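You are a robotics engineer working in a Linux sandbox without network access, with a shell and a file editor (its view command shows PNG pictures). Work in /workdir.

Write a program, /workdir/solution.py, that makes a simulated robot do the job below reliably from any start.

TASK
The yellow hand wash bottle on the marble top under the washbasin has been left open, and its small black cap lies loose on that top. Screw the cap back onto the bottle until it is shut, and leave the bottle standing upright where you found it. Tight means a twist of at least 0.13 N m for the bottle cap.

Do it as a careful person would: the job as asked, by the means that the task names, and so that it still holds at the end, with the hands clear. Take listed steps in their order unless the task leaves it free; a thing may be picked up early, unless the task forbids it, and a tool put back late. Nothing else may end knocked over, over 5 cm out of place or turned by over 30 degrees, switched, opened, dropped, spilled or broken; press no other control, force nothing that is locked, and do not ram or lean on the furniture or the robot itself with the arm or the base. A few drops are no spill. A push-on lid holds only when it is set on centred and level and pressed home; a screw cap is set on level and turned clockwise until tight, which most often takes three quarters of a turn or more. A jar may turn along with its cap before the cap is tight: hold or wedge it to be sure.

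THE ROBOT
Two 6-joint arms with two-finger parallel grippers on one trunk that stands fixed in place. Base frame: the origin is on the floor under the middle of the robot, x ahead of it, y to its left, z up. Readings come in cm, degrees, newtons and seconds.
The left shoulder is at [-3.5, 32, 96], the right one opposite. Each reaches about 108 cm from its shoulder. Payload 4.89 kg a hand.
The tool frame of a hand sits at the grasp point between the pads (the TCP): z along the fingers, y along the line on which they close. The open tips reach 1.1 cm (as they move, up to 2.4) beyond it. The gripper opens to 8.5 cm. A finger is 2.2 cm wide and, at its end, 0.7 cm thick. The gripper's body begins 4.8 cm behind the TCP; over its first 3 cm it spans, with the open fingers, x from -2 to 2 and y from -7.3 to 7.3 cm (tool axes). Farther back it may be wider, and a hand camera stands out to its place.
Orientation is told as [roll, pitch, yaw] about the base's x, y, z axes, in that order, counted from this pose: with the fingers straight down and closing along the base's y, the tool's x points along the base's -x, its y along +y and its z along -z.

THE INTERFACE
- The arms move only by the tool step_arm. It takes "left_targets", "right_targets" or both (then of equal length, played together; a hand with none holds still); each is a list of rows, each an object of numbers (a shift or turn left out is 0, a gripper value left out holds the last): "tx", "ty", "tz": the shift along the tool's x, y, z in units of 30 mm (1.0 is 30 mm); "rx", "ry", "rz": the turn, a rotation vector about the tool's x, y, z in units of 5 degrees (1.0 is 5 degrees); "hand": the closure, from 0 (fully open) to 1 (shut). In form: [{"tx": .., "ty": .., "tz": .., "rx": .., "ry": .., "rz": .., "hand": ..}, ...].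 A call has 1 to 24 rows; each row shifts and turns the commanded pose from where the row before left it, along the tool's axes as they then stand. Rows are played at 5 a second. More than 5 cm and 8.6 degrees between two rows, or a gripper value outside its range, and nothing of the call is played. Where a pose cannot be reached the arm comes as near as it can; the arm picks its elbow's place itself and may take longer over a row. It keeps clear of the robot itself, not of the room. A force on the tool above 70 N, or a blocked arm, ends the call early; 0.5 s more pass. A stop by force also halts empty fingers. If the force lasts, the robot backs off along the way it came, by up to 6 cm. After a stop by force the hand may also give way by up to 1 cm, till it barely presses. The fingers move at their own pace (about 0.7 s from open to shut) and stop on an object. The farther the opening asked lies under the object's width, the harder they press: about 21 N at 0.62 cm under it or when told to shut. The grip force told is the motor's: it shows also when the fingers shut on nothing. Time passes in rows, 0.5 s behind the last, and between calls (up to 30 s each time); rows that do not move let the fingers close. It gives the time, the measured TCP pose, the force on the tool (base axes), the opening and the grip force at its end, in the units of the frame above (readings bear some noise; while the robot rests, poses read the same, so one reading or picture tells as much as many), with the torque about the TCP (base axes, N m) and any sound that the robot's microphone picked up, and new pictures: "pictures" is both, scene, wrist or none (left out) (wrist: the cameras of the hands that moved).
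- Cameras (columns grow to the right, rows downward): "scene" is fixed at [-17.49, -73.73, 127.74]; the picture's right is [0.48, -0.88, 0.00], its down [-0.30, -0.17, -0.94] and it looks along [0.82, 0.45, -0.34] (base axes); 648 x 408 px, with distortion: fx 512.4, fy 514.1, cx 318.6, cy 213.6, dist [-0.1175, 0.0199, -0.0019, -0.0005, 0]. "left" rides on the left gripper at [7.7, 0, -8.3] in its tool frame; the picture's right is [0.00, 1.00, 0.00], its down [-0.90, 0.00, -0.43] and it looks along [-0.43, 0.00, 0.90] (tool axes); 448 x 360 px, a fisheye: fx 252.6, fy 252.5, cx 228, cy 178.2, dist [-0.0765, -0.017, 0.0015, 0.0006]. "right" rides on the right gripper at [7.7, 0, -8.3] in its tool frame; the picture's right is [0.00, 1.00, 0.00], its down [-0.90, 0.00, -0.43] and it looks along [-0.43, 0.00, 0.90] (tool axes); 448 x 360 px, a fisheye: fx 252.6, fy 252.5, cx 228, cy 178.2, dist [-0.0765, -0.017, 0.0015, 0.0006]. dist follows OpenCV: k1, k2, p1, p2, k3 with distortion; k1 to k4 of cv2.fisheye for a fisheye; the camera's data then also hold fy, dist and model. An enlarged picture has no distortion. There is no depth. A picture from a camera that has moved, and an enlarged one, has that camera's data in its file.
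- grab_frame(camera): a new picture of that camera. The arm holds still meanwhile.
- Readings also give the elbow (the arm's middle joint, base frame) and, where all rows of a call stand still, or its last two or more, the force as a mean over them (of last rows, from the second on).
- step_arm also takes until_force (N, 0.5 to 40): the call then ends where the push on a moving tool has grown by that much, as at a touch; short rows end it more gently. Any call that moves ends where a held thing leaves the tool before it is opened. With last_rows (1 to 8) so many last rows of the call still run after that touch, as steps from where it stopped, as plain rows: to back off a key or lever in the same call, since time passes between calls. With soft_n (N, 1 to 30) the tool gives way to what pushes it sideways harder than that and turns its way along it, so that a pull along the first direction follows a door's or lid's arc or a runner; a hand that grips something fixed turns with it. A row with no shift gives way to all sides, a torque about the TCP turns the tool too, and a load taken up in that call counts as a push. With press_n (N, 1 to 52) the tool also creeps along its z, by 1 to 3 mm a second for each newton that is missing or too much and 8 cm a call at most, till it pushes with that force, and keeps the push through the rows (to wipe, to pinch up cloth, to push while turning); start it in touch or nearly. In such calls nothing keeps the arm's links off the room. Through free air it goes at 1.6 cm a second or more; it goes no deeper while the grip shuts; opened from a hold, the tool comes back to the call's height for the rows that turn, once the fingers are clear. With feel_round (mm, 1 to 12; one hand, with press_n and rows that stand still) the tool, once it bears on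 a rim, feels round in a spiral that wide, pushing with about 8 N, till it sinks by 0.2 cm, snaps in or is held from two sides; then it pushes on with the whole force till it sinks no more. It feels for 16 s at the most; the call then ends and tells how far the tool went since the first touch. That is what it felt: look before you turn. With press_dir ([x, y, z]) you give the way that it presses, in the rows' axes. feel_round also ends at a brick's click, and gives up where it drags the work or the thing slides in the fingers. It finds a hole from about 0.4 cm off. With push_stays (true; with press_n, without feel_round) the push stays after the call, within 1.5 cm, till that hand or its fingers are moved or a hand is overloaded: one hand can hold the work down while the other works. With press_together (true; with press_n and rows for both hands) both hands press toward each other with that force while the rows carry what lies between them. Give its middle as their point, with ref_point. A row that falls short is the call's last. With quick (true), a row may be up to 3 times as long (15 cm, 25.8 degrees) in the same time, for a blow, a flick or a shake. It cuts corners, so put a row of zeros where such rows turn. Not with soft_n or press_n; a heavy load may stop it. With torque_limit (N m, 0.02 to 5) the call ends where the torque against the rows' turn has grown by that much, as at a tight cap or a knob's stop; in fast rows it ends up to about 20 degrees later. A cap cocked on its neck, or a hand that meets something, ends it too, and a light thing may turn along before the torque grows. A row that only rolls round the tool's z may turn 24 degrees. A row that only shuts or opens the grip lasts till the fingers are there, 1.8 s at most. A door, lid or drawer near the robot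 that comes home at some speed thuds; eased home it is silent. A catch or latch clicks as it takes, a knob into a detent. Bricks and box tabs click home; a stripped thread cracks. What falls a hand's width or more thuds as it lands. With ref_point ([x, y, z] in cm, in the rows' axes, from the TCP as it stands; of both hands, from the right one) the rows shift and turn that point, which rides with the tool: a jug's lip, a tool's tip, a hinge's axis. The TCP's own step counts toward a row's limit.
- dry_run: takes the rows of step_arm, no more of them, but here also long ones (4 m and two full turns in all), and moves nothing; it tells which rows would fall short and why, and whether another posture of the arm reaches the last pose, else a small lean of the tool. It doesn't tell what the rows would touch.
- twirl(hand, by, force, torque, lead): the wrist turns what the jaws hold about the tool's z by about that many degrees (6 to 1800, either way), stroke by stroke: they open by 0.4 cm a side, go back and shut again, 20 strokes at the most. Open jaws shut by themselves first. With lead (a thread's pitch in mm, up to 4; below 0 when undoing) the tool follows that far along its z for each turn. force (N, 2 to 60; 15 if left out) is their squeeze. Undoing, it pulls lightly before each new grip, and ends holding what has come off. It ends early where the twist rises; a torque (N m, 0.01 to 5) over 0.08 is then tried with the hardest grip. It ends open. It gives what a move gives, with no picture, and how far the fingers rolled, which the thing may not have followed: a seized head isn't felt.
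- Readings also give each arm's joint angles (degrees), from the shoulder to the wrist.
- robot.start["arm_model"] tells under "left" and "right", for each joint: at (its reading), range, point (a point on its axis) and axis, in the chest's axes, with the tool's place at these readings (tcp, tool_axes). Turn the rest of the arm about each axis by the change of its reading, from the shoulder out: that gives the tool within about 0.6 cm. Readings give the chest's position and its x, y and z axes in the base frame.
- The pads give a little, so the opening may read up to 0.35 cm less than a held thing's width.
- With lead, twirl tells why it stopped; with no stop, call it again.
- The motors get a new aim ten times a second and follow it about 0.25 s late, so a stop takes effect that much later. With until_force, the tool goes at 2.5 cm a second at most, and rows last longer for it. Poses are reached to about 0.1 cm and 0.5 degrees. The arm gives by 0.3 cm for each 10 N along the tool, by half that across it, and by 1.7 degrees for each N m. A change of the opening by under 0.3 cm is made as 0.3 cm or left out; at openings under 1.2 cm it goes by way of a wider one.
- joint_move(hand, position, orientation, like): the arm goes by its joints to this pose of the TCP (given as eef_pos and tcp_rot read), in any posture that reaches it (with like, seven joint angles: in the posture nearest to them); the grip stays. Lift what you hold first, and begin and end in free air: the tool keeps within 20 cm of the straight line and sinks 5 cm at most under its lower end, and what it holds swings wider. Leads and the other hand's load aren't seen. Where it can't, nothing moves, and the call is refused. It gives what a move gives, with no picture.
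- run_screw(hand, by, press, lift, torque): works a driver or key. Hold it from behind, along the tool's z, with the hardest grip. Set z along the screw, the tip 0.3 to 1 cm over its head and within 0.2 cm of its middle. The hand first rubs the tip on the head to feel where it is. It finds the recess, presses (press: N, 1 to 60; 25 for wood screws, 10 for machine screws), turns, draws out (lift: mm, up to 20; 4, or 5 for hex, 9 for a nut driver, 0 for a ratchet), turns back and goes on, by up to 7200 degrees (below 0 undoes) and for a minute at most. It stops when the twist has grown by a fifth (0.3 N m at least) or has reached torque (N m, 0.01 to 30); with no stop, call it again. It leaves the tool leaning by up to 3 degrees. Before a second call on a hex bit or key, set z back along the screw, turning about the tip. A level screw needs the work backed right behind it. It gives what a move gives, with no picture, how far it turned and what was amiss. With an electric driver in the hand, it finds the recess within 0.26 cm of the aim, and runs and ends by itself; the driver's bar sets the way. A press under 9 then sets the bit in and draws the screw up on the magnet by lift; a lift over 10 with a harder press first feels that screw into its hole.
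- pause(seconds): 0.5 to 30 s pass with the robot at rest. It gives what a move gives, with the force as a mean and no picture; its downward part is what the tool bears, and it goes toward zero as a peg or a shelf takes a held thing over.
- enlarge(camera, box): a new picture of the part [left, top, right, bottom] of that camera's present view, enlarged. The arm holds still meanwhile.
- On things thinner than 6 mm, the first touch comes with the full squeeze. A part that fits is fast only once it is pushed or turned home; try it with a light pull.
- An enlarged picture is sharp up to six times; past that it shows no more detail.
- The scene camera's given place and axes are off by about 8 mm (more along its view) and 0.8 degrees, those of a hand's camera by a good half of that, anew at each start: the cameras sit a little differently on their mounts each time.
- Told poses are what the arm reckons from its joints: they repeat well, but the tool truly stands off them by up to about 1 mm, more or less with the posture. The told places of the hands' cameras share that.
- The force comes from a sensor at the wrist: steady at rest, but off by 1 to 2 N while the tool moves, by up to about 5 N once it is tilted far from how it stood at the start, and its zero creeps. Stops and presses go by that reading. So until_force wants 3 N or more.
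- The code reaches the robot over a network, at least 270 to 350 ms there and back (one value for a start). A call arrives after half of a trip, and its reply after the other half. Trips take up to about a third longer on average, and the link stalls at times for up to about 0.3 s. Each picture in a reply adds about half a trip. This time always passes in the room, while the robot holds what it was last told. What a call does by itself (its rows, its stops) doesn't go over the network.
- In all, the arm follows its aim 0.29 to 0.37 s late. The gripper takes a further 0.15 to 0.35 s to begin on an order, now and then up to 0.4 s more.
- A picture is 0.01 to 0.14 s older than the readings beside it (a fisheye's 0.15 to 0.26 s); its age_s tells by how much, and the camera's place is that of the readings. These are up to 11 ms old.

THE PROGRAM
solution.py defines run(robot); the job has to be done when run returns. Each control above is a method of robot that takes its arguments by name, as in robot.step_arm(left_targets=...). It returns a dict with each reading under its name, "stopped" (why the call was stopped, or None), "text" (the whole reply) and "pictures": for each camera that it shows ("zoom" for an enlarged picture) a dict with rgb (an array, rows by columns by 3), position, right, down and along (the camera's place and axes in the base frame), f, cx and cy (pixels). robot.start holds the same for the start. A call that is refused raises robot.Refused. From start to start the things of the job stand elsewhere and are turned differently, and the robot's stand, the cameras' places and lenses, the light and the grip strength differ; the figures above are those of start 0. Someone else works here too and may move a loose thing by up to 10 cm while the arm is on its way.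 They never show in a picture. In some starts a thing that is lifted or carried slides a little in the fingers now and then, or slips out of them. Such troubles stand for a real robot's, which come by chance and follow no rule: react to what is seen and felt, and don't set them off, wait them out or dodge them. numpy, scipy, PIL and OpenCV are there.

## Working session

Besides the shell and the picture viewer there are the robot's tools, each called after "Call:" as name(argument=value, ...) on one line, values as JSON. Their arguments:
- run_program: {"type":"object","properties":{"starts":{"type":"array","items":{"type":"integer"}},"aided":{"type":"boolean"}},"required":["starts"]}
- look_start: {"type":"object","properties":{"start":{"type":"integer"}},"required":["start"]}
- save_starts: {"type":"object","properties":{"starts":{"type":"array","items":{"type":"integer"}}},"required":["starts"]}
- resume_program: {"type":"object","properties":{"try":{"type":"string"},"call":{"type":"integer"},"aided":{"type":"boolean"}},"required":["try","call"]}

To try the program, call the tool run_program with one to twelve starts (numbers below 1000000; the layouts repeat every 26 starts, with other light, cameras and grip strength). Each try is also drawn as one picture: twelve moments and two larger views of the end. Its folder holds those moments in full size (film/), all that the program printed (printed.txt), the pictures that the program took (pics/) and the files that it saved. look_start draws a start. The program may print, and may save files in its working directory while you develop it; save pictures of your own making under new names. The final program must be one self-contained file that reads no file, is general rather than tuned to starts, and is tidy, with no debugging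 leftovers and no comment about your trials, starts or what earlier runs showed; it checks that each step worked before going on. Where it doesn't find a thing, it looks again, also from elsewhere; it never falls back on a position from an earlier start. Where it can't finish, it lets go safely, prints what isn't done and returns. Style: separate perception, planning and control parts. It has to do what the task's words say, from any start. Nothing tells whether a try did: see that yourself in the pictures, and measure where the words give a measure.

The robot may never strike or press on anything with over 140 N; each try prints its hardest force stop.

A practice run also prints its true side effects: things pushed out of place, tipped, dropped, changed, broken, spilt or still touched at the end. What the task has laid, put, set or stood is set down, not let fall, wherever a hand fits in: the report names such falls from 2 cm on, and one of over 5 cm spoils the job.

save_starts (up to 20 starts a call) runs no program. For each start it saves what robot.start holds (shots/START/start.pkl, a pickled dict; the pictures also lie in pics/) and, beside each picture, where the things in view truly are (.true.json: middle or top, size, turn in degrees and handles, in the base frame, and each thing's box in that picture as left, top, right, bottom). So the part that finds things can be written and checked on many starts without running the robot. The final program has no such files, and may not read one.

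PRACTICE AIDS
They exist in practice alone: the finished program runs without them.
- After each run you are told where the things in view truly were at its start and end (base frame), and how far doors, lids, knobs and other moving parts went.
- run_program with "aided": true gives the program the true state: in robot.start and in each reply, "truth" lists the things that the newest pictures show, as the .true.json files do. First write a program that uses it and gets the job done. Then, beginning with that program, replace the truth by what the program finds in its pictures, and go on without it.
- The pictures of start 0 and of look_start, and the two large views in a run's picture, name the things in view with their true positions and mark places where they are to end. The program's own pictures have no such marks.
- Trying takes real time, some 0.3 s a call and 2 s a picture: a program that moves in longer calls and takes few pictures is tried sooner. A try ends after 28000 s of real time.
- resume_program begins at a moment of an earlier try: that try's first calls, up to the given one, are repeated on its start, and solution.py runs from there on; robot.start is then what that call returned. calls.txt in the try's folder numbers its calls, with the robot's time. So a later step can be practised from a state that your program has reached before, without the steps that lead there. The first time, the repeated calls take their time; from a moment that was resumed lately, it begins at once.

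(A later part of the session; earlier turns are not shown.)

Call:
run_program(starts=[282,263,273,260,266,267,272,275,278,283,284,285], aided=false)

```text
start 282: the program ran to its end; ended at 365 s after 167 calls; force stops 0; side effects: none; picture: runs/035_start282/film.png
truly, at the start (base frame, cm): hand wash bottle middle [95.2, -6.2, 85.0], turned -73.0 degrees; bottle cap middle [65.0, -5.0, 77.3], turned 0.0 degrees
truly, at the end (base frame, cm): hand wash bottle middle [95.5, -6.1, 85.0], turned -73.0 degrees
truly, parts that move: tap lever turns from 0 (shut) to 48 (open) degrees: 0 at the start, 0 to 0 on the way, 0 at the end; temperature knob turns from -45 (shut) to 45 (open) degrees: 0 at the start, 0 to 0 on the way, 0 at the end; vanity drawer slides from 0 (shut) to 300 (open) mm: 0 at the start, 0 to 0 on the way, 0 at the end
The cap is tight at 0.23 N m.
The bottle is shut and stands at its place.

start 263: the program ran to its end; ended at 332 s after 154 calls; force stops 0; side effects: none; picture: runs/035_start263/film.png
truly, at the start (base frame, cm): hand wash bottle middle [83.3, -6.1, 85.0], turned -24.0 degrees; bottle cap middle [65.0, -5.0, 77.3], turned 0.0 degrees
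truly, at the end (base frame, cm): hand wash bottle middle [83.3, -6.2, 85.0], turned -24.0 degrees
truly, parts that move: tap lever turns from 0 (shut) to 48 (open) degrees: 0 at the start, 0 to 0 on the way, 0 at the end; vanity drawer slides from 0 (shut) to 300 (open) mm: 0 at the start, 0 to 0 on the way, 0 at the end
The cap is tight at 0.25 N m.
The bottle is shut and stands at its place.

start 273: the program ran to its end; ended at 424 s after 199 calls; force stops 0; side effects: none; picture: runs/035_start273/film.png
truly, at the start (base frame, cm): hand wash bottle middle [66.9, -6.7, 85.0], turned -101.0 degrees; tap lever middle [66.0, 22.3, 107.1], turned to 0.0 degrees (shut 0.0, open 48.0); temperature knob middle [67.0, 22.3, 112.2], turned to 0.0 degrees (shut -45.0, open 45.0); soap pump middle [58.8, -67.0, 91.9], slid to -0.0 (shut 0.0, open 1.3); hand towel middle [62.5, -41.0, 69.5], its own corners [[63.2, -53.4, 56.5], [64.5, -29.0, 57.1], [61.7, -29.6, 58.4], [61.2, -53.3, 59.1]], 7% lying open; soap dispenser middle [61.0, -67.0, 83.0], turned 0.0 degrees; basin plug middle [46.0, -63.0, 78.1], turned 0.0 degrees; bottle cap middle [35.0, -5.0, 77.3], turned 0.0 degrees; bottle cap middle [63.0, -79.0, 93.0], turned -95.0 degrees
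truly, at the end (base frame, cm): hand wash bottle middle [66.3, -6.5, 85.0], turned -101.0 degrees; soap pump middle [58.8, -67.0, 91.9], slid to -0.0 (shut 0.0, open 1.3); basin plug middle [46.0, -63.0, 78.1], turned 0.0 degrees; soap dispenser middle [61.0, -67.0, 83.0], turned 0.0 degrees; bar of soap middle [33.0, -67.0, 79.0], turned -90.0 degrees
truly, parts that move: tap lever turns from 0 (shut) to 48 (open) degrees: 0 at the start, 0 to 0 on the way, 0 at the end; temperature knob turns from -45 (shut) to 45 (open) degrees: 0 at the start, 0 to 0 on the way, 0 at the end; soap pump slides from 0 (shut) to 13 (open) mm: -0 at the start, -0 to -0 on the way, -0 at the end; vanity drawer slides from 0 (shut) to 300 (open) mm: 0 at the start, 0 to 0 on the way, 0 at the end
The cap is tight at 0.24 N m.
The bottle is shut and stands at its place.

start 260: the program ran to its end; ended at 423 s after 210 calls; force stops 0; side effects: none; picture: runs/035_start260/film.png
truly, at the start (base frame, cm): hand wash bottle middle [62.2, -62.4, 85.0], turned -111.0 degrees; bottle cap middle [42.4, -42.4, 77.3], turned -45.0 degrees; tap lever middle [83.7, -45.0, 107.1], turned to 0.0 degrees (shut 0.0, open 48.0); temperature knob middle [84.3, -45.7, 112.2], turned to 0.0 degrees (shut -45.0, open 45.0)
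truly, at the end (base frame, cm): hand wash bottle middle [62.3, -62.2, 85.0], turned -117.0 degrees; bottle cap middle [62.3, -62.2, 93.0], turned -47.0 degrees; tap lever middle [83.7, -45.0, 107.1], turned to 0.0 degrees (shut 0.0, open 48.0); temperature knob middle [84.3, -45.7, 112.2], turned to 0.0 degrees (shut -45.0, open 45.0)
truly, parts that move: tap lever turns from 0 (shut) to 48 (open) degrees: 0 at the start, 0 to 0 on the way, 0 at the end; temperature knob turns from -45 (shut) to 45 (open) degrees: 0 at the start, 0 to 0 on the way, 0 at the end; vanity drawer slides from 0 (shut) to 300 (open) mm: 0 at the start, 0 to 0 on the way, 0 at the end
The cap is tight at 0.24 N m.
The bottle is shut and stands at its place.

start 266: the program ran to its end; ended at 292 s after 143 calls; force stops 0; side effects: none; picture: runs/035_start266/film.png
truly, at the start (base frame, cm): hand wash bottle middle [45.8, -52.7, 85.0], turned -120.0 degrees; bottle cap middle [38.9, -45.9, 77.3], turned -45.0 degrees
truly, at the end (base frame, cm): hand wash bottle middle [45.5, -52.8, 85.0], turned -124.0 degrees; bottle cap middle [45.5, -52.8, 93.0], turned -60.0 degrees
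truly, parts that move: vanity drawer slides from 0 (shut) to 300 (open) mm: 0 at the start, 0 to 0 on the way, 0 at the end; tap lever turns from 0 (shut) to 48 (open) degrees: 0 at the start, 0 to 0 on the way, 0 at the end
The cap is tight at 0.21 N m.
The bottle is shut and stands at its place.

start 267: the program ran to its end; ended at 400 s after 191 calls; force stops 0; side effects: none; picture: runs/035_start267/film.png
truly, at the start (base frame, cm): hand wash bottle middle [66.6, -69.4, 85.0], turned 99.0 degrees; bottle cap middle [46.0, -45.9, 77.3], turned -45.0 degrees
truly, at the end (base frame, cm): hand wash bottle middle [66.6, -69.6, 85.0], turned 91.0 degrees; bottle cap middle [66.6, -69.6, 93.0], turned -44.0 degrees; tap lever middle [87.2, -48.5, 107.1], turned to 0.0 degrees (shut 0.0, open 48.0); temperature knob middle [87.9, -49.2, 112.2], turned to 0.0 degrees (shut -45.0, open 45.0)
truly, parts that move: tap lever turns from 0 (shut) to 48 (open) degrees: 0 at the start, 0 to 0 on the way, 0 at the end; temperature knob turns from -45 (shut) to 45 (open) degrees: 0 at the start, 0 to 0 on the way, 0 at the end; vanity drawer slides from 0 (shut) to 300 (open) mm: 0 at the start, 0 to 0 on the way, 0 at the end
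The cap is tight at 0.22 N m.
The bottle is shut and stands at its place.

start 272: the program ran to its end; ended at 283 s after 136 calls; force stops 0; side effects: none; picture: runs/035_start272/film.png
truly, at the start (base frame, cm): hand wash bottle middle [70.8, 24.4, 85.0], turned -94.0 degrees; tap lever middle [86.0, 52.3, 107.1], turned to 0.0 degrees (shut 0.0, open 48.0); temperature knob middle [87.0, 52.3, 112.2], turned to 0.0 degrees (shut -45.0, open 45.0); bottle cap middle [55.0, 25.0, 77.3], turned 0.0 degrees
truly, at the end (base frame, cm): hand wash bottle middle [70.8, 24.0, 85.0], turned -111.0 degrees; bar of soap middle [53.0, -37.0, 79.0], turned -90.0 degrees; soap dish middle [53.0, -37.0, 77.8], turned -90.0 degrees; soap pump middle [78.8, -37.0, 91.9], slid to -0.0 (shut 0.0, open 1.3); open tin of marble wax middle [62.5, -42.5, 78.1], turned -90.0 degrees; basin plug middle [66.0, -33.0, 78.1], turned 0.0 degrees; bottle cap middle [70.8, 24.0, 93.0], turned 1.0 degrees; rinsing beaker middle [65.0, -53.0, 81.0], turned 0.0 degrees
truly, parts that move: tap lever turns from 0 (shut) to 48 (open) degrees: 0 at the start, 0 to 0 on the way, 0 at the end; temperature knob turns from -45 (shut) to 45 (open) degrees: 0 at the start, 0 to 0 on the way, 0 at the end; soap pump slides from 0 (shut) to 13 (open) mm: -0 at the start, -0 to -0 on the way, -0 at the end; vanity drawer slides from 0 (shut) to 300 (open) mm: 0 at the start, 0 to 0 on the way, 0 at the end
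The cap is tight at 0.25 N m.
The bottle is shut and stands at its place.

start 275: the program ran to its end; ended at 486 s after 235 calls; force stops 0; side effects: none; picture: runs/035_start275/film.png
truly, at the start (base frame, cm): hand wash bottle middle [81.9, 24.6, 85.0], turned 20.0 degrees
truly, at the end (base frame, cm): hand wash bottle middle [81.9, 24.6, 85.0], turned 20.0 degrees; bar of soap middle [63.0, -37.0, 79.0], turned -90.0 degrees; soap dish middle [63.0, -37.0, 77.8], turned -90.0 degrees; sponge middle [59.0, -62.0, 78.2]; bottle cap middle [65.0, 25.0, 77.3], turned 0.0 degrees; open tin of marble wax middle [72.5, -42.5, 78.1], turned -90.0 degrees
truly, parts that move: tap lever turns from 0 (shut) to 48 (open) degrees: 0 at the start, 0 to 0 on the way, 0 at the end; temperature knob turns from -45 (shut) to 45 (open) degrees: 0 at the start, 0 to 0 on the way, 0 at the end; vanity drawer slides from 0 (shut) to 300 (open) mm: 0 at the start, 0 to 0 on the way, 0 at the end
Setback: the bottle's neck could not be measured.
Setback: the bottle's neck could not be measured.
Setback: the bottle's neck could not be measured.
Setback: the bottle's neck could not be measured.
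Setback: the bottle's neck could not be measured.
Setback: the bottle's neck could not be measured.
Setback: the bottle's neck could not be measured.
Setback: the bottle's neck could not be measured.
Setback: the bottle's neck could not be measured.
Setback: the bottle's neck could not be measured.
Not done: the cap is not on the bottle.

start 278: the program ran to its end; ended at 381 s after 189 calls; force stops 0; side effects: none; picture: runs/035_start278/film.png
truly, at the start (base frame, cm): hand wash bottle middle [63.8, -62.9, 85.0], turned 116.0 degrees; bottle cap middle [42.4, -42.4, 77.3], turned -45.0 degrees
truly, at the end (base frame, cm): hand wash bottle middle [64.1, -62.9, 85.0], turned 111.0 degrees; bottle cap middle [64.1, -62.9, 93.0], turned -45.0 degrees
truly, parts that move: vanity drawer slides from 0 (shut) to 300 (open) mm: 0 at the start, 0 to 0 on the way, 0 at the end; tap lever turns from 0 (shut) to 48 (open) degrees: 0 at the start, 0 to 0 on the way, 0 at the end
The cap is tight at 0.23 N m.
The bottle is shut and stands at its place.

start 283: the program ran to its end; ended at 306 s after 141 calls; force stops 0; side effects: none; picture: runs/035_start283/film.png
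truly, at the start (base frame, cm): hand wash bottle middle [65.7, -1.2, 85.0], turned -76.0 degrees; bar of soap middle [58.0, -62.0, 79.0], turned -90.0 degrees; basin plug middle [71.0, -58.0, 78.1], turned 0.0 degrees; tap lever middle [91.0, 27.3, 107.1], turned to 0.0 degrees (shut 0.0, open 48.0); soap dish middle [58.0, -62.0, 77.8], turned -90.0 degrees; soap pump middle [83.8, -62.0, 91.9], slid to -0.0 (shut 0.0, open 1.3); temperature knob middle [92.0, 27.3, 112.2], turned to 0.0 degrees (shut -45.0, open 45.0); bottle cap middle [60.0, 0.0, 77.3], turned 0.0 degrees
truly, at the end (base frame, cm): hand wash bottle middle [65.7, -1.3, 85.0], turned -73.0 degrees; bar of soap middle [58.0, -62.0, 79.0], turned -90.0 degrees; soap dish middle [58.0, -62.0, 77.8], turned -90.0 degrees
truly, parts that move: tap lever turns from 0 (shut) to 48 (open) degrees: 0 at the start, 0 to 0 on the way, 0 at the end; soap pump slides from 0 (shut) to 13 (open) mm: -0 at the start, -0 to -0 on the way, -0 at the end; temperature knob turns from -45 (shut) to 45 (open) degrees: 0 at the start, 0 to 0 on the way, 0 at the end; vanity drawer slides from 0 (shut) to 300 (open) mm: 0 at the start, 0 to 0 on the way, 0 at the end
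Setback: the bottle slid down in the fingers.
The cap is tight at 0.23 N m.
The bottle is shut and stands at its place.

start 284: the program ran to its end; ended at 353 s after 155 calls; force stops 0; side effects: none; picture: runs/035_start284/film.png
truly, at the start (base frame, cm): hand wash bottle middle [57.4, -6.4, 85.0], turned 114.0 degrees; tap lever middle [66.0, 22.3, 107.1], turned to 0.0 degrees (shut 0.0, open 48.0); temperature knob middle [67.0, 22.3, 112.2], turned to 0.0 degrees (shut -45.0, open 45.0); soap pump middle [58.8, -67.0, 91.9], slid to -0.0 (shut 0.0, open 1.3); bottle cap middle [35.0, -5.0, 77.3], turned 0.0 degrees; hand towel middle [62.5, -41.0, 69.5], its own corners [[63.2, -53.4, 56.5], [64.5, -29.0, 57.1], [61.7, -29.6, 58.4], [61.2, -53.3, 59.1]], 7% lying open; basin plug middle [46.0, -63.0, 78.1], turned 0.0 degrees
truly, at the end (base frame, cm): hand wash bottle middle [57.5, -6.4, 85.0], turned 111.0 degrees; soap pump middle [58.8, -67.0, 91.9], slid to -0.0 (shut 0.0, open 1.3); basin plug middle [46.0, -63.0, 78.1], turned 0.0 degrees; bottle cap middle [57.5, -6.4, 93.0], turned 0.0 degrees; soap dispenser middle [61.0, -67.0, 83.0], turned 0.0 degrees; bar of soap middle [33.0, -67.0, 79.0], turned -90.0 degrees
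truly, parts that move: tap lever turns from 0 (shut) to 48 (open) degrees: 0 at the start, 0 to 0 on the way, 0 at the end; temperature knob turns from -45 (shut) to 45 (open) degrees: 0 at the start, 0 to 0 on the way, 0 at the end; soap pump slides from 0 (shut) to 13 (open) mm: -0 at the start, -0 to -0 on the way, -0 at the end; vanity drawer slides from 0 (shut) to 300 (open) mm: 0 at the start, 0 to 0 on the way, 0 at the end
The cap is tight at 0.21 N m.
The bottle is shut and stands at its place.

start 285: the program ran to its end; ended at 350 s after 160 calls; force stops 0; side effects: none; picture: runs/035_start285/film.png
truly, at the start (base frame, cm): hand wash bottle middle [91.0, 7.7, 85.0], turned -175.0 degrees; tap lever middle [91.0, 37.3, 107.1], turned to 0.0 degrees (shut 0.0, open 48.0); temperature knob middle [92.0, 37.3, 112.2], turned to 0.0 degrees (shut -45.0, open 45.0); bottle cap middle [60.0, 10.0, 77.3], turned 0.0 degrees
truly, at the end (base frame, cm): hand wash bottle middle [91.0, 7.7, 85.0], turned -172.0 degrees; bar of soap middle [58.0, -52.0, 79.0], turned -90.0 degrees; soap dish middle [58.0, -52.0, 77.8], turned -90.0 degrees; open tin of marble wax middle [67.5, -57.5, 78.1], turned -90.0 degrees; basin plug middle [71.0, -48.0, 78.1], turned 0.0 degrees; soap pump middle [83.8, -52.0, 91.9], slid to -0.0 (shut 0.0, open 1.3)
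truly, parts that move: tap lever turns from 0 (shut) to 48 (open) degrees: 0 at the start, 0 to 0 on the way, 0 at the end; temperature knob turns from -45 (shut) to 45 (open) degrees: 0 at the start, 0 to 0 on the way, 0 at the end; soap pump slides from 0 (shut) to 13 (open) mm: -0 at the start, -0 to -0 on the way, -0 at the end; vanity drawer slides from 0 (shut) to 300 (open) mm: 0 at the start, 0 to 0 on the way, 0 at the end
The cap is tight at 0.23 N m.
The bottle is shut and stands at its place.
```

```bash
cd /workdir; ls runs | tail -20; ls runs/035_start275 runs/035_start275/pics; cat runs/035_start275/printed.txt; grep -vc ^ok /tmp/sim_real.txt; wc -l /tmp/sim_real.txt; grep -v ^ok /tmp/sim_real.txt | head
```

```text
031_start23
031_start24
031_start25
033_start29
033_start39
033_start48
034_start44
034_start74
035_start260
035_start263
035_start266
035_start267
035_start272
035_start273
035_start275
035_start278
035_start282
035_start283
035_start284
035_start285
runs/035_start275:
calls.txt
film
film.png
pics
printed.txt
solution.py

runs/035_start275/pics:
000_left.json
000_left.png
000_right.json
000_right.png
000_scene.json
000_scene.png
010_left.json
010_left.png
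015_zoom.json
015_zoom.png
019_zoom.json
019_zoom.png
023_zoom.json
023_zoom.png
027_left.json
027_left.png
031_left.json
031_left.png
036_zoom.json
036_zoom.png
040_zoom.json
040_zoom.png
044_zoom.json
044_zoom.png
048_left.json
048_left.png
052_zoom.json
052_zoom.png
056_zoom.json
056_zoom.png
059_zoom.json
059_zoom.png
064_left.json
064_left.png
068_zoom.json
068_zoom.png
071_zoom.json
071_zoom.png
076_left.json
076_left.png
080_zoom.json
080_zoom.png
083_zoom.json
083_zoom.png
087_zoom.json
087_zoom.png
091_left.json
091_left.png
094_zoom.json
094_zoom.png
098_zoom.json
098_zoom.png
102_left.json
102_left.png
105_zoom.json
105_zoom.png
109_zoom.json
109_zoom.png
112_zoom.json
112_zoom.png
116_left.json
116_left.png
119_zoom.json
119_zoom.png
123_zoom.json
123_zoom.png
126_left.json
126_left.png
130_zoom.json
130_zoom.png
133_zoom.json
133_zoom.png
137_zoom.json
137_zoom.png
141_left.json
141_left.png
144_zoom.json
144_zoom.png
147_zoom.json
147_zoom.png
151_left.json
151_left.png
154_zoom.json
154_zoom.png
157_zoom.json
157_zoom.png
161_zoom.json
161_zoom.png
164_left.json
164_left.png
168_zoom.json
168_zoom.png
171_zoom.json
171_zoom.png
174_left.json
174_left.png
178_zoom.json
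178_zoom.png
181_zoom.json
181_zoom.png
184_zoom.json
184_zoom.png
188_left.json
188_left.png
191_zoom.json
191_zoom.png
194_zoom.json
194_zoom.png
198_left.json
198_left.png
201_zoom.json
201_zoom.png
204_zoom.json
204_zoom.png
207_zoom.json
207_zoom.png
211_left.json
211_left.png
214_zoom.json
214_zoom.png
217_zoom.json
217_zoom.png
221_left.json
221_left.png
224_zoom.json
224_zoom.png
227_zoom.json
227_zoom.png
230_zoom.json
230_zoom.png
234_left.json
234_left.png
237_zoom.json
237_zoom.png
240_zoom.json
240_zoom.png
243_left.json
243_left.png
247_zoom.json
247_zoom.png
250_zoom.json
250_zoom.png
253_zoom.json
253_zoom.png
256_left.json
256_left.png
260_zoom.json
260_zoom.png
263_zoom.json
263_zoom.png
266_left.json
266_left.png
269_zoom.json
269_zoom.png
273_zoom.json
273_zoom.png
276_zoom.json
276_zoom.png
Setback: the bottle's neck could not be measured.
Setback: the bottle's neck could not be measured.
Setback: the bottle's neck could not be measured.
Setback: the bottle's neck could not be measured.
Setback: the bottle's neck could not be measured.
Setback: the bottle's neck could not be measured.
Setback: the bottle's neck could not be measured.
Setback: the bottle's neck could not be measured.
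Setback: the bottle's neck could not be measured.
Setback: the bottle's neck could not be measured.
Not done: the cap is not on the bottle.
0
286 /tmp/sim_real.txt
```

```bash
cd /workdir; wc -l dev/src/*; cat dev/src/00_head* dev/src/10_see*
```

```text
  182 dev/src/00_head.py
  217 dev/src/10_see.py
  252 dev/src/11_see.py
  173 dev/src/20_plan.py
  336 dev/src/21_plan.py
  151 dev/src/30_control.py
  526 dev/src/40_job.py
 1837 total
"""Screw the loose black cap back onto the yellow hand wash bottle.

One hand (the capper) picks the cap up and screws it on from above, the other (the holder)
grips the bottle's body against the twist. Where the bottle stands too close to the wall or
too far away for that, it is carried along the marble top and put back afterwards.

Units are cm, degrees, N and N m. A pose is [x, y, z, lean_x, lean_y, yaw] in the base frame:
the fingers point down, are turned by yaw and are then tilted by the rotation vector lean.
"""
import copy
from dataclasses import dataclass

import cv2
import numpy as np
from scipy import ndimage
from scipy.optimize import least_squares
from scipy.signal import fftconvolve
from scipy.spatial.transform import Rotation

# ======================================================================================
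# Sizes of things
# ======================================================================================

CAP_RADIUS = 1.205
CAP_HEIGHT = 1.43
CAP_DROP = 0.83           # how far the cap sinks over the neck before its thread bears
THREAD_PITCH = 0.3
BOTTLE_RADIUS = 2.4
LIQUID_RADIUS = 2.3       # inside the clear wall
BOTTLE_HEIGHT = 16.8
BOTTLE_WEIGHT = 2.5
BODY_HEIGHT = 12.7        # of the straight part below the shoulder

# The washstand, in its own frame: origin under the middle of the basin, x towards the wall.
TOP_Z = 76.6
TOP_LOW = np.array([-21.0, -23.9])
TOP_HIGH = np.array([19.3, 22.8])
BASIN_RADIUS = 17.6
RIM_Z = 91.0
DRAIN_Z = 79.2
NECK_TOP_Z = TOP_Z + BOTTLE_HEIGHT
FIXTURES = {
    "cabinet": ([-22, -24, 0], [20, 23, TOP_Z]),
    "wall": ([19.3, -200, 0], [40, 200, 250]),
    "ledge": ([17, -200, 122], [40, 200, 128]),
    "mirror": ([9.5, -26, 127.5], [40, 26, 200]),
    "spout": ([1.5, -3, 104], [40, 1, 114]),
    "tap lever": ([12, -4, 104], [40, 11, 115]),
    "towel rail": ([9, -73, 50], [40, -38, 82]),
    "side cabinet": ([-50, -140, 0], [40, -70, 103]),
    "plant": ([-8, 32, 0], [40, 90, 135]),
}

# The robot.
ROBOT_BEAM = ([-12, -53, 60], [15, 53, 81])
FULL_OPENING = 8.5
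FINGER_WIDTH = 2.2
CAP_BELOW_TCP = 2.6       # its foot, when the cap is held as it should be
FINGERS_DOWN = np.diag([-1.0, 1.0, -1.0])
UP = np.array([0.0, 0.0, 1.0])


class Setback(Exception):
    """A step did not work out; the job may go on after a fresh look."""


class Impasse(Setback):
    """A step did not work out, and trying it again would not help."""


# ======================================================================================
# Geometry
# ======================================================================================

def unit(v):
    return v / np.linalg.norm(v, axis=-1, keepdims=True)


def heading_vector(degrees):
    angle = np.radians(degrees)
    return np.stack([np.cos(angle), np.sin(angle)], axis=-1)


def heading_of(v):
    return np.degrees(np.arctan2(v[..., 1], v[..., 0]))


def wrap(degrees):
    return (degrees + 180.0) % 360.0 - 180.0


def at_height(xy, z):
    xy = np.asarray(xy, float)
    return np.concatenate([xy[..., :2], np.broadcast_to(z, xy.shape[:-1])[..., None]], axis=-1)


def make_pose(point, yaw, lean=0.0, towards=None, ahead=0.0):
    """The pose that has `point` on the tool's axis, `ahead` of the TCP, leaning `towards` a heading."""
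    dx, dy = heading_vector(yaw if towards is None else towards)
    return advanced(np.array([*point, lean * dy, -lean * dx, yaw], float), -ahead)


def tool_axes(poses):
    poses = np.asarray(poses, float)
    lean = Rotation.from_rotvec(at_height(poses[..., 3:5], 0.0), degrees=True)
    yaw = Rotation.from_rotvec(poses[..., 5:6] * UP, degrees=True)
    return (lean * yaw).as_matrix() @ FINGERS_DOWN


def pose_from_axes(point, axes, near_yaw):
    swing = np.cross(-UP, axes[:, 2])
    sine = np.linalg.norm(swing)
    lean = swing * np.degrees(np.arctan2(sine, -axes[2, 2])) / max(sine, 1e-9)
    level = Rotation.from_rotvec(-lean, degrees=True).as_matrix() @ axes
    return np.array([*point, *lean[:2], near_yaw + wrap(heading_of(-level[:, 0]) - near_yaw)])


def shifted(pose, shift=(0.0, 0.0, 0.0), turn=0.0):
    return pose + np.array([*shift, 0.0, 0.0, turn])


def raised(pose, by):
    return shifted(pose, (0.0, 0.0, by))


def advanced(pose, by):
    return shifted(pose, tool_axes(pose)[:, 2] * by)


def subdivide(waypoints, step, turn):
    """Poses along the waypoints, at most `step` and `turn` apart, the first and last included."""
    poses = [np.asarray(waypoints[0], float)]
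    for goal in waypoints[1:]:
        change = goal - poses[-1]
        angle = np.linalg.norm(change[3:5]) + abs(change[5])
        count = int(np.ceil(max(np.linalg.norm(change[:3]) / step, angle / turn, 1e-9)))
        poses.extend(np.linspace(poses[-1], goal, count + 1)[1:])
    return np.array(poses)


def tip_reach(opening):
    """How far the finger tips stand out beyond the TCP."""
    return 2.42 - 1.3 * (opening / FULL_OPENING) ** 2.7


def cap_extent(cosine):
    """How far the cap reaches from its middle in a direction with this cosine to its axis."""
    return CAP_HEIGHT / 2 * np.abs(cosine) + CAP_RADIUS * np.sqrt(np.maximum(1.0 - np.square(cosine), 0.0))


def resting_middle(xy, rise):
    """The middle of the cap on the top, where `rise` is the upward part of its axis."""
    return at_height(xy, TOP_Z + cap_extent(rise))


@dataclass
class Washstand:
    """Where the washstand is in the base frame."""
    centre: np.ndarray
    yaw: float

    def _turn(self):
        c, s = heading_vector(self.yaw)
        return np.array([[c, s], [-s, c]])

    def to_base(self, points):
        points = np.array(points, float)
        points[..., :2] = points[..., :2] @ self._turn() + self.centre
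        return points

    def to_own(self, points):
        points = np.array(points, float)
        points[..., :2] = (points[..., :2] - self.centre) @ self._turn().T
        return points

    def has_room(self, xy, from_edge, from_basin):
        """Whether points lie on the free part of the marble top."""
        own = self.to_own(xy)[..., :2]
        inside = np.all((own > TOP_LOW + from_edge) & (own < TOP_HIGH - from_edge), axis=-1)
        return inside & (np.linalg.norm(own, axis=-1) > BASIN_RADIUS + from_basin)


# ======================================================================================
# Perception
# ======================================================================================

class View:
    """A picture, the camera that took it and, for a hand's camera, the tool's pose at the time."""

    def __init__(self, picture, pose=np.zeros(6)):
        self.tcp, self.tool = pose[:3], tool_axes(pose)
        self.told_position = np.array(picture["position"], float)
        self.told_axes = np.column_stack([picture[name] for name in ("right", "down", "along")])
        self.position, self.axes = self.told_position, self.told_axes
        self.focal = np.array([picture["f"], picture.get("fy", picture["f"])])
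        self.centre = np.array([picture["cx"], picture["cy"]])
        self.fisheye = picture.get("model") == "fisheye"
        self.distortion = picture.get("dist")
        self.colour = np.log(cv2.GaussianBlur(picture["rgb"].astype(np.float32), (0, 0), 0.8) + 8.0)
        self.masked = np.zeros(self.colour.shape[:2], np.uint8)

    def mounted(self, mount):
        """The same view from a camera that is shifted and turned on its mount (tool axes)."""
        view = copy.copy(self)
        view.position = self.told_position + self.tool @ mount[:3]
        view.axes = Rotation.from_rotvec(self.tool @ mount[3:], degrees=True).as_matrix() @ self.told_axes
        return view

    def carried_to(self, pose):
        """The camera as it will stand with the tool at another pose, to foresee what it will take in."""
        view = copy.copy(self)
        motion = tool_axes(pose) @ self.tool.T
        view.position, view.axes = pose[:3] + motion @ (self.position - self.tcp), motion @ self.axes
        view.masked = np.zeros_like(self.masked)
        return view

    def project(self, points):
        """Pixels of points in the base frame; NaN outside the lens's field."""
        local = (points - self.position) @ self.axes
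        side = np.maximum(np.linalg.norm(local[..., :2], axis=-1, keepdims=True), 1e-9)
        angle = np.arctan2(side, local[..., 2:])
        angle[angle > (1.35 if self.fisheye else 1.0)] = np.nan
        if self.fisheye:
            plane = local[..., :2] / side * angle * np.polyval([*self.distortion[::-1], 1.0], angle ** 2)
        else:
            plane = local[..., :2] / side * np.tan(angle)
            if self.distortion is not None:
                k1, k2, p1, p2, k3 = self.distortion
                square = np.sum(plane ** 2, axis=-1, keepdims=True)
                plane = plane * (np.polyval([k3, k2, k1, 1.0], square) + 2 * (plane @ [p2, p1])[..., None]) \
                    + square * [p2, p1]
        return plane * self.focal + self.centre

    def mask_spheres(self, spheres):
        """Rules out the pixels that the robot's own parts may cover."""
        distances = np.linalg.norm(spheres[:, :3] - self.position, axis=1)
        for pixel, radius, distance in zip(self.project(spheres[:, :3]), spheres[:, 3] + 0.5, distances):
            if np.isfinite(pixel).all() and distance > 1.5 * radius:
                size = self.focal[0] * np.arcsin(radius / distance)
                cv2.circle(self.masked, tuple(map(int, pixel)), int(1.1 * size), 1, -1)

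    def colours_at(self, pixels):
        """Logarithms of red, green and blue at the pixels; NaN where the picture does not tell."""
        where = np.nan_to_num(pixels[..., ::-1], nan=-9.0).reshape(-1, 2).T
        values = np.stack([ndimage.map_coordinates(self.colour[..., band], where, order=1, cval=np.nan)
                           for band in range(3)], axis=-1)
        values[ndimage.map_coordinates(self.masked, where, order=0) > 0] = np.nan
        return values.reshape(*pixels.shape[:-1], 3)

    def colours_of(self, points, stand=None):
        """The colours seen towards points in the base frame; NaN also where the basin hides them."""
        values = self.colours_at(self.project(points))
        if stand is not None:
            values[behind_basin(stand, self.position, points)] = np.nan
        return values


def behind_post(eye, points, xy, radius, top):
    """Whether an upright cylinder that ends at the height `top` stands between the eye and the points."""
    sight = eye - points
    below_top = np.clip((top - points[..., 2]) / np.maximum(sight[..., 2], 1e-6), 0.0, 1.0)
    offset, flat = xy - points[..., :2], sight[..., :2]
    nearest = np.clip(np.sum(offset * flat, axis=-1) / np.maximum(np.sum(flat ** 2, axis=-1), 1e-9), 0.0, below_top)
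    return (np.linalg.norm(offset - nearest[..., None] * flat, axis=-1) < radius) & (below_top > 0)


def behind_basin(stand, eye, points):
    return behind_post(eye, points, stand.centre, BASIN_RADIUS + 0.2, RIM_Z)


def brightness(colours):
    return colours.mean(axis=-1)


def darkness(colours):
    return -brightness(colours)


def blueness(colours):
    return colours[..., 2]


def goldness(colours):
    return colours[..., 1] - colours[..., 2]


def known_mean(values, axis=-1, least=0.0):
    """The mean of the values that are known, or NaN where less than a share of them is."""
    known = np.isfinite(values)
    mean = np.where(known, values, 0.0).sum(axis=axis) / np.maximum(known.sum(axis=axis), 1)
    return np.where(known.mean(axis=axis) > least, mean, np.nan)


def ring(radius, count):
    return radius * heading_vector(np.arange(count) * 360.0 / count)


def grid_of(low, high, step):
    return np.moveaxis(np.mgrid[low[0]:high[0]:step, low[1]:high[1]:step], 0, -1)


def find_edges(view, points, outward, reach, feature, least):
    """Looks across a predicted outline for where the feature falls most steeply on the way out.

    Returns the edge's pixels, its normals in the picture and which of the points have an edge.
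    """
    pixels = view.project(points)
    tangent = unit(view.project(points + 0.01 * outward[1]) - pixels)
    normals = tangent[:, ::-1] * [1.0, -1.0]
    normals *= np.sign(np.sum(normals * (view.project(points + 0.01 * outward[0]) - pixels), axis=1))[:, None]
    steps = np.arange(-reach - 1.0, reach + 1.01, 0.5)
    profiles = feature(view.colours_at(pixels[:, None] + steps[:, None] * normals[:, None]))
    fall = np.nan_to_num(profiles[:, :-2] - profiles[:, 2:])
    peak = fall[:, 1:-1].argmax(axis=1) + 1
    before, at, after = (fall[np.arange(len(peak)), peak + shift] for shift in (-1, 0, 1))
    offsets = steps[peak + 1] + 0.25 * (after - before) / np.maximum(2 * at - before - after, 1e-9)
    found = (at > least) & (at >= np.maximum(before, after)) & np.isfinite(profiles).all(axis=1)
    return pixels + offsets[:, None] * normals, normals, found


# ---------------------------------------- washstand

def washstand_outline(stand):
    """Points on the basin's rim and on the top's three free edges, with outward and along directions."""
    around = ring(1.0, 90)
    points, outward = [at_height(around * BASIN_RADIUS, RIM_Z)], [around]
    (front, right), (back, left) = TOP_LOW, TOP_HIGH
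    for start, end, normal in (([front, right], [front, left], [-1, 0]), ([front, right], [back, right], [0, -1]),
                               ([front, left], [back, left], [0, 1])):
        points.append(at_height(np.linspace(start, end, 32)[1:-1], TOP_Z))
        outward.append(np.tile(normal, (30, 1)))
    points = np.vstack(points)
    outward = at_height(stand.to_base(np.vstack(outward)) - stand.centre, 0.0)
    return stand.to_base(points), np.array([outward, np.cross(UP, outward)])


def basin_evidence(view, grid, step):
    """For each place of the grid, how much the view shows a round rim and a gold drain there."""
    along_x, along_y = np.gradient(brightness(view.colours_of(at_height(grid, RIM_Z))), step)
    slope = np.nan_to_num(along_x + 1j * along_y)
    kernel = grid_of([-BASIN_RADIUS - 2] * 2, [BASIN_RADIUS + 2] * 2, step)
    kernel = (kernel - kernel.mean(axis=(0, 1))) @ [1, 1j] + 1e-9
    on_rim = np.exp(-0.5 * ((np.abs(kernel) - BASIN_RADIUS) / 0.6) ** 2)
    rim = fftconvolve(slope ** 2 / (np.abs(slope) ** 2 + 0.02 ** 2),
                      on_rim / on_rim.sum() * (np.abs(kernel) / kernel) ** 2, mode="same").real
    gold = goldness(view.colours_of(at_height(grid, DRAIN_Z)))
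    spot = ndimage.gaussian_filter(np.nan_to_num(gold), 1.0 / step)
    surround = ring(5.0 / step, 12).round().astype(int)
    surround = np.max([np.roll(spot, shift, axis=(0, 1)) for shift in surround], axis=0)
    return rim + np.clip(spot - surround, 0.0, 0.3)


def top_evidence(views, stand):
    """How much brighter the top is than what lies beyond its edges, if it stands like this."""
    points, (outward, _) = washstand_outline(stand)
    on_top = points[:, 2] == TOP_Z
    inside, outside = points[on_top] - outward[on_top], points[on_top] + outward[on_top]
    contrasts = [blueness(view.colours_of(inside, stand) - view.colours_of(outside, stand)) for view in views]
    return np.nansum(np.clip(contrasts, -0.3, 0.3))


def fit_washstand(views, stand, reaches):
    """Fits the washstand to the edges in the views; also tells how many points bear it out."""
    def misfits(guess, edges):
        points = washstand_outline(Washstand(guess[:2], guess[2]))[0]
        return np.concatenate([np.sum((view.project(points[found]) - pixels[found]) * normals[found], axis=1)
                               for view, (pixels, normals, found) in zip(views, edges)])

    support = 0
    for reach in reaches:
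        points, directions = washstand_outline(stand)
        edges = [find_edges(view, points, directions, reach, blueness, 0.02) for view in views]
        for view, (_, _, found) in zip(views, edges):
            found &= ~behind_basin(stand, view.position, points)
        if sum(found.sum() for _, _, found in edges) < 20:
            return stand, 0
        start, leeway = np.array([*stand.centre, stand.yaw]), np.array([1.5, 1.5, 3.0])
        fit = least_squares(lambda guess: np.nan_to_num(misfits(guess, edges), nan=99.0), start,
                            bounds=(start - leeway, start + leeway), loss="cauchy", f_scale=reach / 3)
        stand, support = Washstand(fit.x[:2], fit.x[2]), np.count_nonzero(np.abs(fit.fun) < reach / 2)
    return stand, support


def find_washstand(views):
    """The washstand before the robot, or None."""
    step = 0.5
    grid = grid_of([0.0, -120.0], [140.0, 120.0], step)
    evidence = sum(basin_evidence(view, grid, step) for view in views)
    peaks = np.argwhere(evidence == ndimage.maximum_filter(evidence, 25))
    candidates = []
    for peak in sorted(map(tuple, peaks), key=lambda peak: -evidence[peak])[:3]:
        stands = [Washstand(grid[peak], yaw) for yaw in heading_of(grid[peak]) + np.arange(-80.0, 80.0, 2.0)]
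        stand = max(stands, key=lambda stand: top_evidence(views, stand))
        stand, support = fit_washstand(views, stand, (12.0, 8.0, 6.0))
        candidates.append((evidence[peak] + support / 200 + top_evidence(views, stand) / 40, stand))
    merit, stand = max(candidates, key=lambda candidate: candidate[0])
    return stand if merit > 2.2 else None
```

```bash
cd /workdir; cat dev/src/11_see*
```

```text
# ---------------------------------------- bottle and cap

FOOT, TOP = 0, 2                      # among the four runs of an outline; the sides lie between them
RUN_POINTS = 50
MOUNT_PLAY = 0.4                      # how far (cm, and degrees) a camera may sit off on its mount


@dataclass(frozen=True)
class Shape:
    """An upright cylinder with a rounded top edge, and how it stands out from what is behind it."""
    name: str
    radius: float
    height: float
    rounding: float
    feature: callable                 # of the colour; greater on the thing than round it
    contrast: float                   # by this much at least
    rough_match: float                # the likeness from which it counts as found: from afar,
    sharp_match: float                # and from close by
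    spire: tuple = (0.0, 0.0)         # radius and height of a slimmer part that stands on it

    def outline(self, eye, feet, count):
        """Points on the silhouette, with outward and along directions, for each place of its foot."""
        feet = np.asarray(feet, float)[..., None, :]
        towards = eye - feet
        graze = np.degrees(np.arccos(np.minimum(self.radius / np.linalg.norm(towards[..., :2], axis=-1), 0.9)))
        share, one = (np.arange(count) + 0.5) / count, np.ones(count)
        angles = np.concatenate([graze * (2 * share - 1), graze * one,
                                 graze + (360 - 2 * graze) * share, -graze * one], axis=-1)
        heights = (self.height - self.rounding) * np.concatenate([0 * one, share, one, 1 - share])
        rounding = self.rounding * np.concatenate([0 * one, one, one, one])[:, None]
        climb = np.concatenate([0 * one, one, 0 * one, -one])[:, None]
        radial = at_height(heading_vector(heading_of(towards) + angles), 0.0)
        along = np.where(climb == 0, np.cross(UP, radial), climb * UP)
        core = feet + (self.radius - rounding) * radial + heights[:, None] * UP
        outward = unit(np.cross(along, core - eye))
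        outward *= np.sign(np.sum(outward * (core - feet - UP * self.height / 2), axis=-1, keepdims=True))
        return core + rounding * outward, np.array([outward, along])

    def hidden(self, stand, eye, feet, points):
        """Which points of its outline lie behind the basin or behind its own spire."""
        feet, (radius, height) = np.asarray(feet)[..., None, :], self.spire
        return behind_basin(stand, eye, points) | behind_post(eye, points, feet[..., :2], radius, feet[..., 2] + height)


CAP = Shape("cap", CAP_RADIUS, CAP_HEIGHT, 0.15, darkness, 0.6, 0.8, 0.65)
BOTTLE = Shape("bottle", LIQUID_RADIUS, BODY_HEIGHT + 1.2, 1.5, goldness, 0.1, 0.82, 0.66, (1.4, BOTTLE_HEIGHT + 0.7))


def likeness(view, stand, shape, feet, band=0.3, count=6, in_view=0.75):
    """For each place of its foot, how well the view shows the thing there (1 at best).

    The colours are compared `band` radii inside and outside its outline. The score is
    lowered where less than the share `in_view` of the outline can be seen.
    """
    points, (outward, _) = shape.outline(view.position, feet, count)
    inside, outside = (view.colours_of(points + side * band * shape.radius * outward) for side in (-1, 1))
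    contrast = np.clip(shape.feature(inside - outside) / shape.contrast, -1.0, 1.0)
    known = np.isfinite(contrast) & ~shape.hidden(stand, view.position, feet, points)
    return np.where(known, contrast, 0.0).sum(axis=-1) / np.maximum(known.sum(axis=-1), in_view * known.shape[-1])


def share_in_view(view, stand, shape, place):
    """How much of the outline of a thing on the top is in the picture and not hidden."""
    foot = at_height(place, TOP_Z)
    points = shape.outline(view.position, foot, 12)[0]
    return np.mean(np.isfinite(view.colours_of(points)[:, 0]) & ~shape.hidden(stand, view.position, foot, points))


def find_thing(views, stand, shape):
    """Roughly where on the top the bottle or the cap stands, or None."""
    step = 0.2 * shape.radius
    grid = at_height(stand.to_base(grid_of(TOP_LOW - 1.0, TOP_HIGH + 1.0, step)), TOP_Z)
    free = stand.has_room(grid, -1.0, shape.radius - 1.5)
    maps = np.zeros((len(views), *free.shape))
    maps[:, free] = [np.maximum(likeness(view, stand, shape, grid[free]), 0.0) for view in views]
    agreement = ndimage.maximum_filter(maps ** 3, (1, int(4.0 / step), int(4.0 / step))).sum(axis=0)
    distances = np.array([np.linalg.norm(view.position - grid, axis=-1) for view in views])
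    merit = ndimage.gaussian_filter(maps, (0, 1, 1)) + agreement - distances / 150
    best = np.unravel_index(np.where(maps >= shape.rough_match, merit, -np.inf).argmax(), maps.shape)
    return grid[best[1:]][:2] if maps[best] >= shape.rough_match else None


def best_match(view, stand, shape, near, radii=1.4):
    """The highest sharp-edged likeness within so many radii of a place on the top, and where it is."""
    reach = radii * shape.radius
    places = near + grid_of([-reach] * 2, [reach] * 2, 0.056 * shape.radius).reshape(-1, 2)
    pixel = np.linalg.norm(at_height(near, TOP_Z) - view.position) / view.focal[0]
    scores = likeness(view, stand, shape, at_height(places, TOP_Z), max(0.1, 1.5 * pixel / shape.radius), 12, 0.3)
    return scores.max(), places[scores > scores.max() - 0.01].mean(axis=0)


def locate(view, stand, shape, expected):
    """Where on the top one view from close by shows the bottle or the cap, or None."""
    guesses = [place for place in (expected, find_thing([view], stand, shape)) if place is not None]
    score, place = max((best_match(view, stand, shape, guess) for guess in guesses),
                       key=lambda match: match[0], default=(0.0, None))
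    return place if score >= shape.sharp_match else None


def spot_fallen_cap(view, stand):
    """Where on the top one view from close by shows a dark spot as large as the cap; or None."""
    places = stand.to_base(grid_of(TOP_LOW - 1.0, TOP_HIGH + 1.0, 0.25))
    places = places[stand.has_room(places, -1.0, -0.3)]
    scores = likeness(view, stand, CAP, at_height(places, TOP_Z), band=0.5)
    return places[scores.argmax()] if scores.max() > 0.92 else None


def is_still_there(view, stand, shape, expected, leeway):
    """Whether the view bears out, as far as it can, that a thing stands within `leeway` radii of a place."""
    share = share_in_view(view, stand, shape, expected)
    there, thereabouts = (best_match(view, stand, shape, expected, radii)[0] for radii in (leeway, 1.4))
    return share < 0.1 or there >= max(0.9 * shape.sharp_match * min(1.0, share / 0.3), thereabouts - 0.08)


@dataclass
class Sighting:
    """The edges of a thing in one view, and where its foot is by that view alone."""
    view: View
    shape: Shape
    foot: np.ndarray
    pixels: np.ndarray
    normals: np.ndarray
    found: np.ndarray

    def misfits(self, foot, mount=None):
        """How far (cm) the edges are from the outline of the thing with its foot there."""
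        view = self.view if mount is None else self.view.mounted(mount)
        points = self.shape.outline(view.position, foot, RUN_POINTS)[0][self.found]
        across = np.sum((view.project(points) - self.pixels[self.found]) * self.normals[self.found], axis=1)
        return np.nan_to_num(across, nan=1e3) * np.linalg.norm(points - view.position, axis=1) / view.focal[0]


def sight(view, stand, shape, foot, runs, firmness):
    """Fits these runs of a thing's outline to a view, starting at `foot`; None if they do not fit.

    `firmness` is how strongly the foot is held at its height.
    """
    height = foot[2]
    pixel = np.linalg.norm(foot - view.position) / view.focal[0]
    for share in (0.3, 0.15, 0.07):
        reach = max(share * shape.radius, 2.5 * pixel)
        points, directions = shape.outline(view.position, foot, RUN_POINTS)
        pixels, normals, found = find_edges(view, points, directions, reach / pixel, shape.feature, shape.contrast / 40)
        wanted = np.isin(np.arange(len(points)) // RUN_POINTS, runs) & ~shape.hidden(stand, view.position, foot, points)
        enough = max(0.3 * wanted.sum(), 15)
        found &= wanted
        if found.sum() < enough:
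            return None
        seen = Sighting(view, shape, foot, pixels, normals, found)
        foot = least_squares(lambda at: np.append(seen.misfits(at), firmness * (at[2] - height)), foot,
                             loss="cauchy", f_scale=reach / 5, x_scale=0.1).x
    seen.foot = foot
    seen.found[seen.found] = np.abs(seen.misfits(foot)) < max(0.03 * shape.radius, pixel)
    return seen if seen.found.sum() >= enough else None


def sight_lying_cap(view, stand, near):
    """Sights the cap on the top by the far edge of its lid, which has neither ribs nor a shadow."""
    feet = at_height(near + grid_of([-2.4, -2.4], [2.4, 2.4], 0.12).reshape(-1, 2), TOP_Z)
    scores = likeness(view, stand, CAP, feet)
    if scores.max() < 0.57:
        return None
    return sight(view, stand, CAP, feet[scores > scores.max() - 0.035].mean(axis=0), [TOP], 1.0)


def match_lying_cap(view, near, axis, reach, band):
    """The highest likeness of the cap's silhouette round a place, if its axis is this; and where it is."""
    middle, around = resting_middle(near, axis[2]), ring(1.0, 36)
    sight_line = unit(middle - view.position)
    across = unit(np.cross(sight_line, view.axes[:, 1]))
    outward = around @ [across, np.cross(sight_line, across)]
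    radii = (cap_extent(outward @ axis) / np.maximum(around @ around.T, 1e-6)).min(axis=1)
    middles = middle + at_height(grid_of([-reach] * 2, [reach] * 2, band / 2).reshape(-1, 1, 2), 0.0)
    inside, outside = (view.colours_of(middles + (radii + side * band)[:, None] * outward) for side in (-1, 1))
    scores = np.nan_to_num(np.clip(darkness(inside - outside) / CAP.contrast, -1.0, 1.0)).mean(axis=1)
    return scores.max(), middles[scores > scores.max() - 0.01, 0, :2].mean(axis=0)


def shows_hollow(view, place):
    """Whether the upper face of the cap is far darker than its wall, as its hollow is and its lid is not."""
    away = CAP_RADIUS * heading_vector(heading_of(place - view.position[:2]) + np.linspace(-50.0, 50.0, 21))
    face = view.colours_of(at_height(place + 0.65 * away, TOP_Z + CAP_HEIGHT))
    wall = view.colours_of(at_height(place - away, TOP_Z + CAP_HEIGHT / 2))
    return known_mean(darkness(face - wall)) > 0.85


def examine_cap(views, near):
    """Where the cap lies and its axis from the open end to the lid (either way, on its side); or None.

    It takes a steep view to tell how the cap lies, and a close one, the last, to tell where.
    """
    matches = []
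    for axis in [UP, *at_height(heading_vector(np.arange(0.0, 180.0, 10.0)), 0.0)]:
        rough = match_lying_cap(views[-1], near, axis, 2.4, 0.4)[1]
        scores, places = zip(*(match_lying_cap(view, rough, axis, 0.6, 0.1) for view in views))
        matches.append((np.mean(scores), places[-1], axis))
    score, place, axis = max(matches, key=lambda match: match[0])
    if score < 0.5:
        return None
    return place, -UP if axis is UP and shows_hollow(views[-1], place) else axis


def measure_held_cap(view, stand):
    """Where the foot of the cap is between the fingers, in the tool's axes; or None."""
    guesses = [view.tcp + view.tool @ [slid, 0.0, CAP_BELOW_TCP + slid] for slid in (0.0, -0.3, 0.3, -0.6, 0.6)]
    fits = [seen for foot in guesses if (seen := sight(view, stand, CAP, foot, [FOOT, TOP], 0.0))]
    best = max(fits, key=lambda seen: seen.found.sum(), default=None)
    return None if best is None or best.found.sum() < 1.3 * RUN_POINTS else (best.foot - view.tcp) @ view.tool


def fit_mount(sightings):
    """The cap's place and the camera's mount that explain all the sightings, and the worst misfit."""
    def misfits(guess):
        edges = [seen.misfits(guess[:3], guess[3:]) / np.sqrt(seen.found.sum()) for seen in sightings]
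        return np.concatenate([np.concatenate(edges) / 0.005, guess[3:] / MOUNT_PLAY, [(guess[2] - TOP_Z) / 0.1]])

    fit = least_squares(misfits, [*sightings[-1].foot[:2], TOP_Z, *np.zeros(6)], x_scale=0.1).x
    return fit[:2], fit[3:], max(np.abs(seen.misfits(fit[:3], fit[3:])).mean() for seen in sightings)


def flank_evidence(view, bottle):
    """Headings from the camera, and how much like the bottle's left and right flank each looks.

    A flank is a band of upright edges, as wide as the clear wall, that ends at the silhouette.
    """
    away = bottle - view.position[:2]
    distance, step = np.sqrt(away @ away - BOTTLE_RADIUS ** 2), 0.005
    headings = heading_of(away) + np.degrees(np.arange(-3.6, 3.6, step) / distance)
    places = at_height(view.position[:2] + distance * heading_vector(headings), TOP_Z)
    colours = view.colours_of(places + np.arange(8.0, 11.7, 0.05)[:, None, None] * UP)
    slopes = np.gradient(ndimage.convolve1d(colours, np.ones(15) / 15, axis=0), step, axis=1)
    strength = np.nan_to_num(known_mean(np.linalg.norm(slopes, axis=2), axis=0))
    across = np.arange(-24, 25) * step
    band = np.exp(-0.5 * ((across + 0.03) / 0.035) ** 2) - 0.5 * np.exp(-0.5 * ((across - 0.065) / 0.02) ** 2)
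    return headings, [ndimage.correlate1d(strength / (strength + 2.0), band[::side] / band.sum()) for side in (1, -1)]


def measure_bottle(views, near):
    """The bottle's axis from close views all round it, or None."""
    places = near + grid_of([-0.7, -0.7], [0.7, 0.7], 0.008).reshape(-1, 1, 2)
    radii = BOTTLE_RADIUS + np.arange(-0.13, 0.09, 0.01)
    scores = []
    for view in views:
        headings, flanks = flank_evidence(view, near)
        away = places - view.position[:2]
        middle = headings[0] + (heading_of(away) - headings[0]) % 360.0
        half = np.degrees(np.arcsin(radii / np.linalg.norm(away, axis=-1)))
        scores += [np.interp(middle + side * half, headings, flank) for side, flank in zip((1, -1), flanks)]
    score = np.mean(scores, axis=0).max(axis=1)
    return places[score.argmax(), 0] if score.max() > 0.6 else None
```

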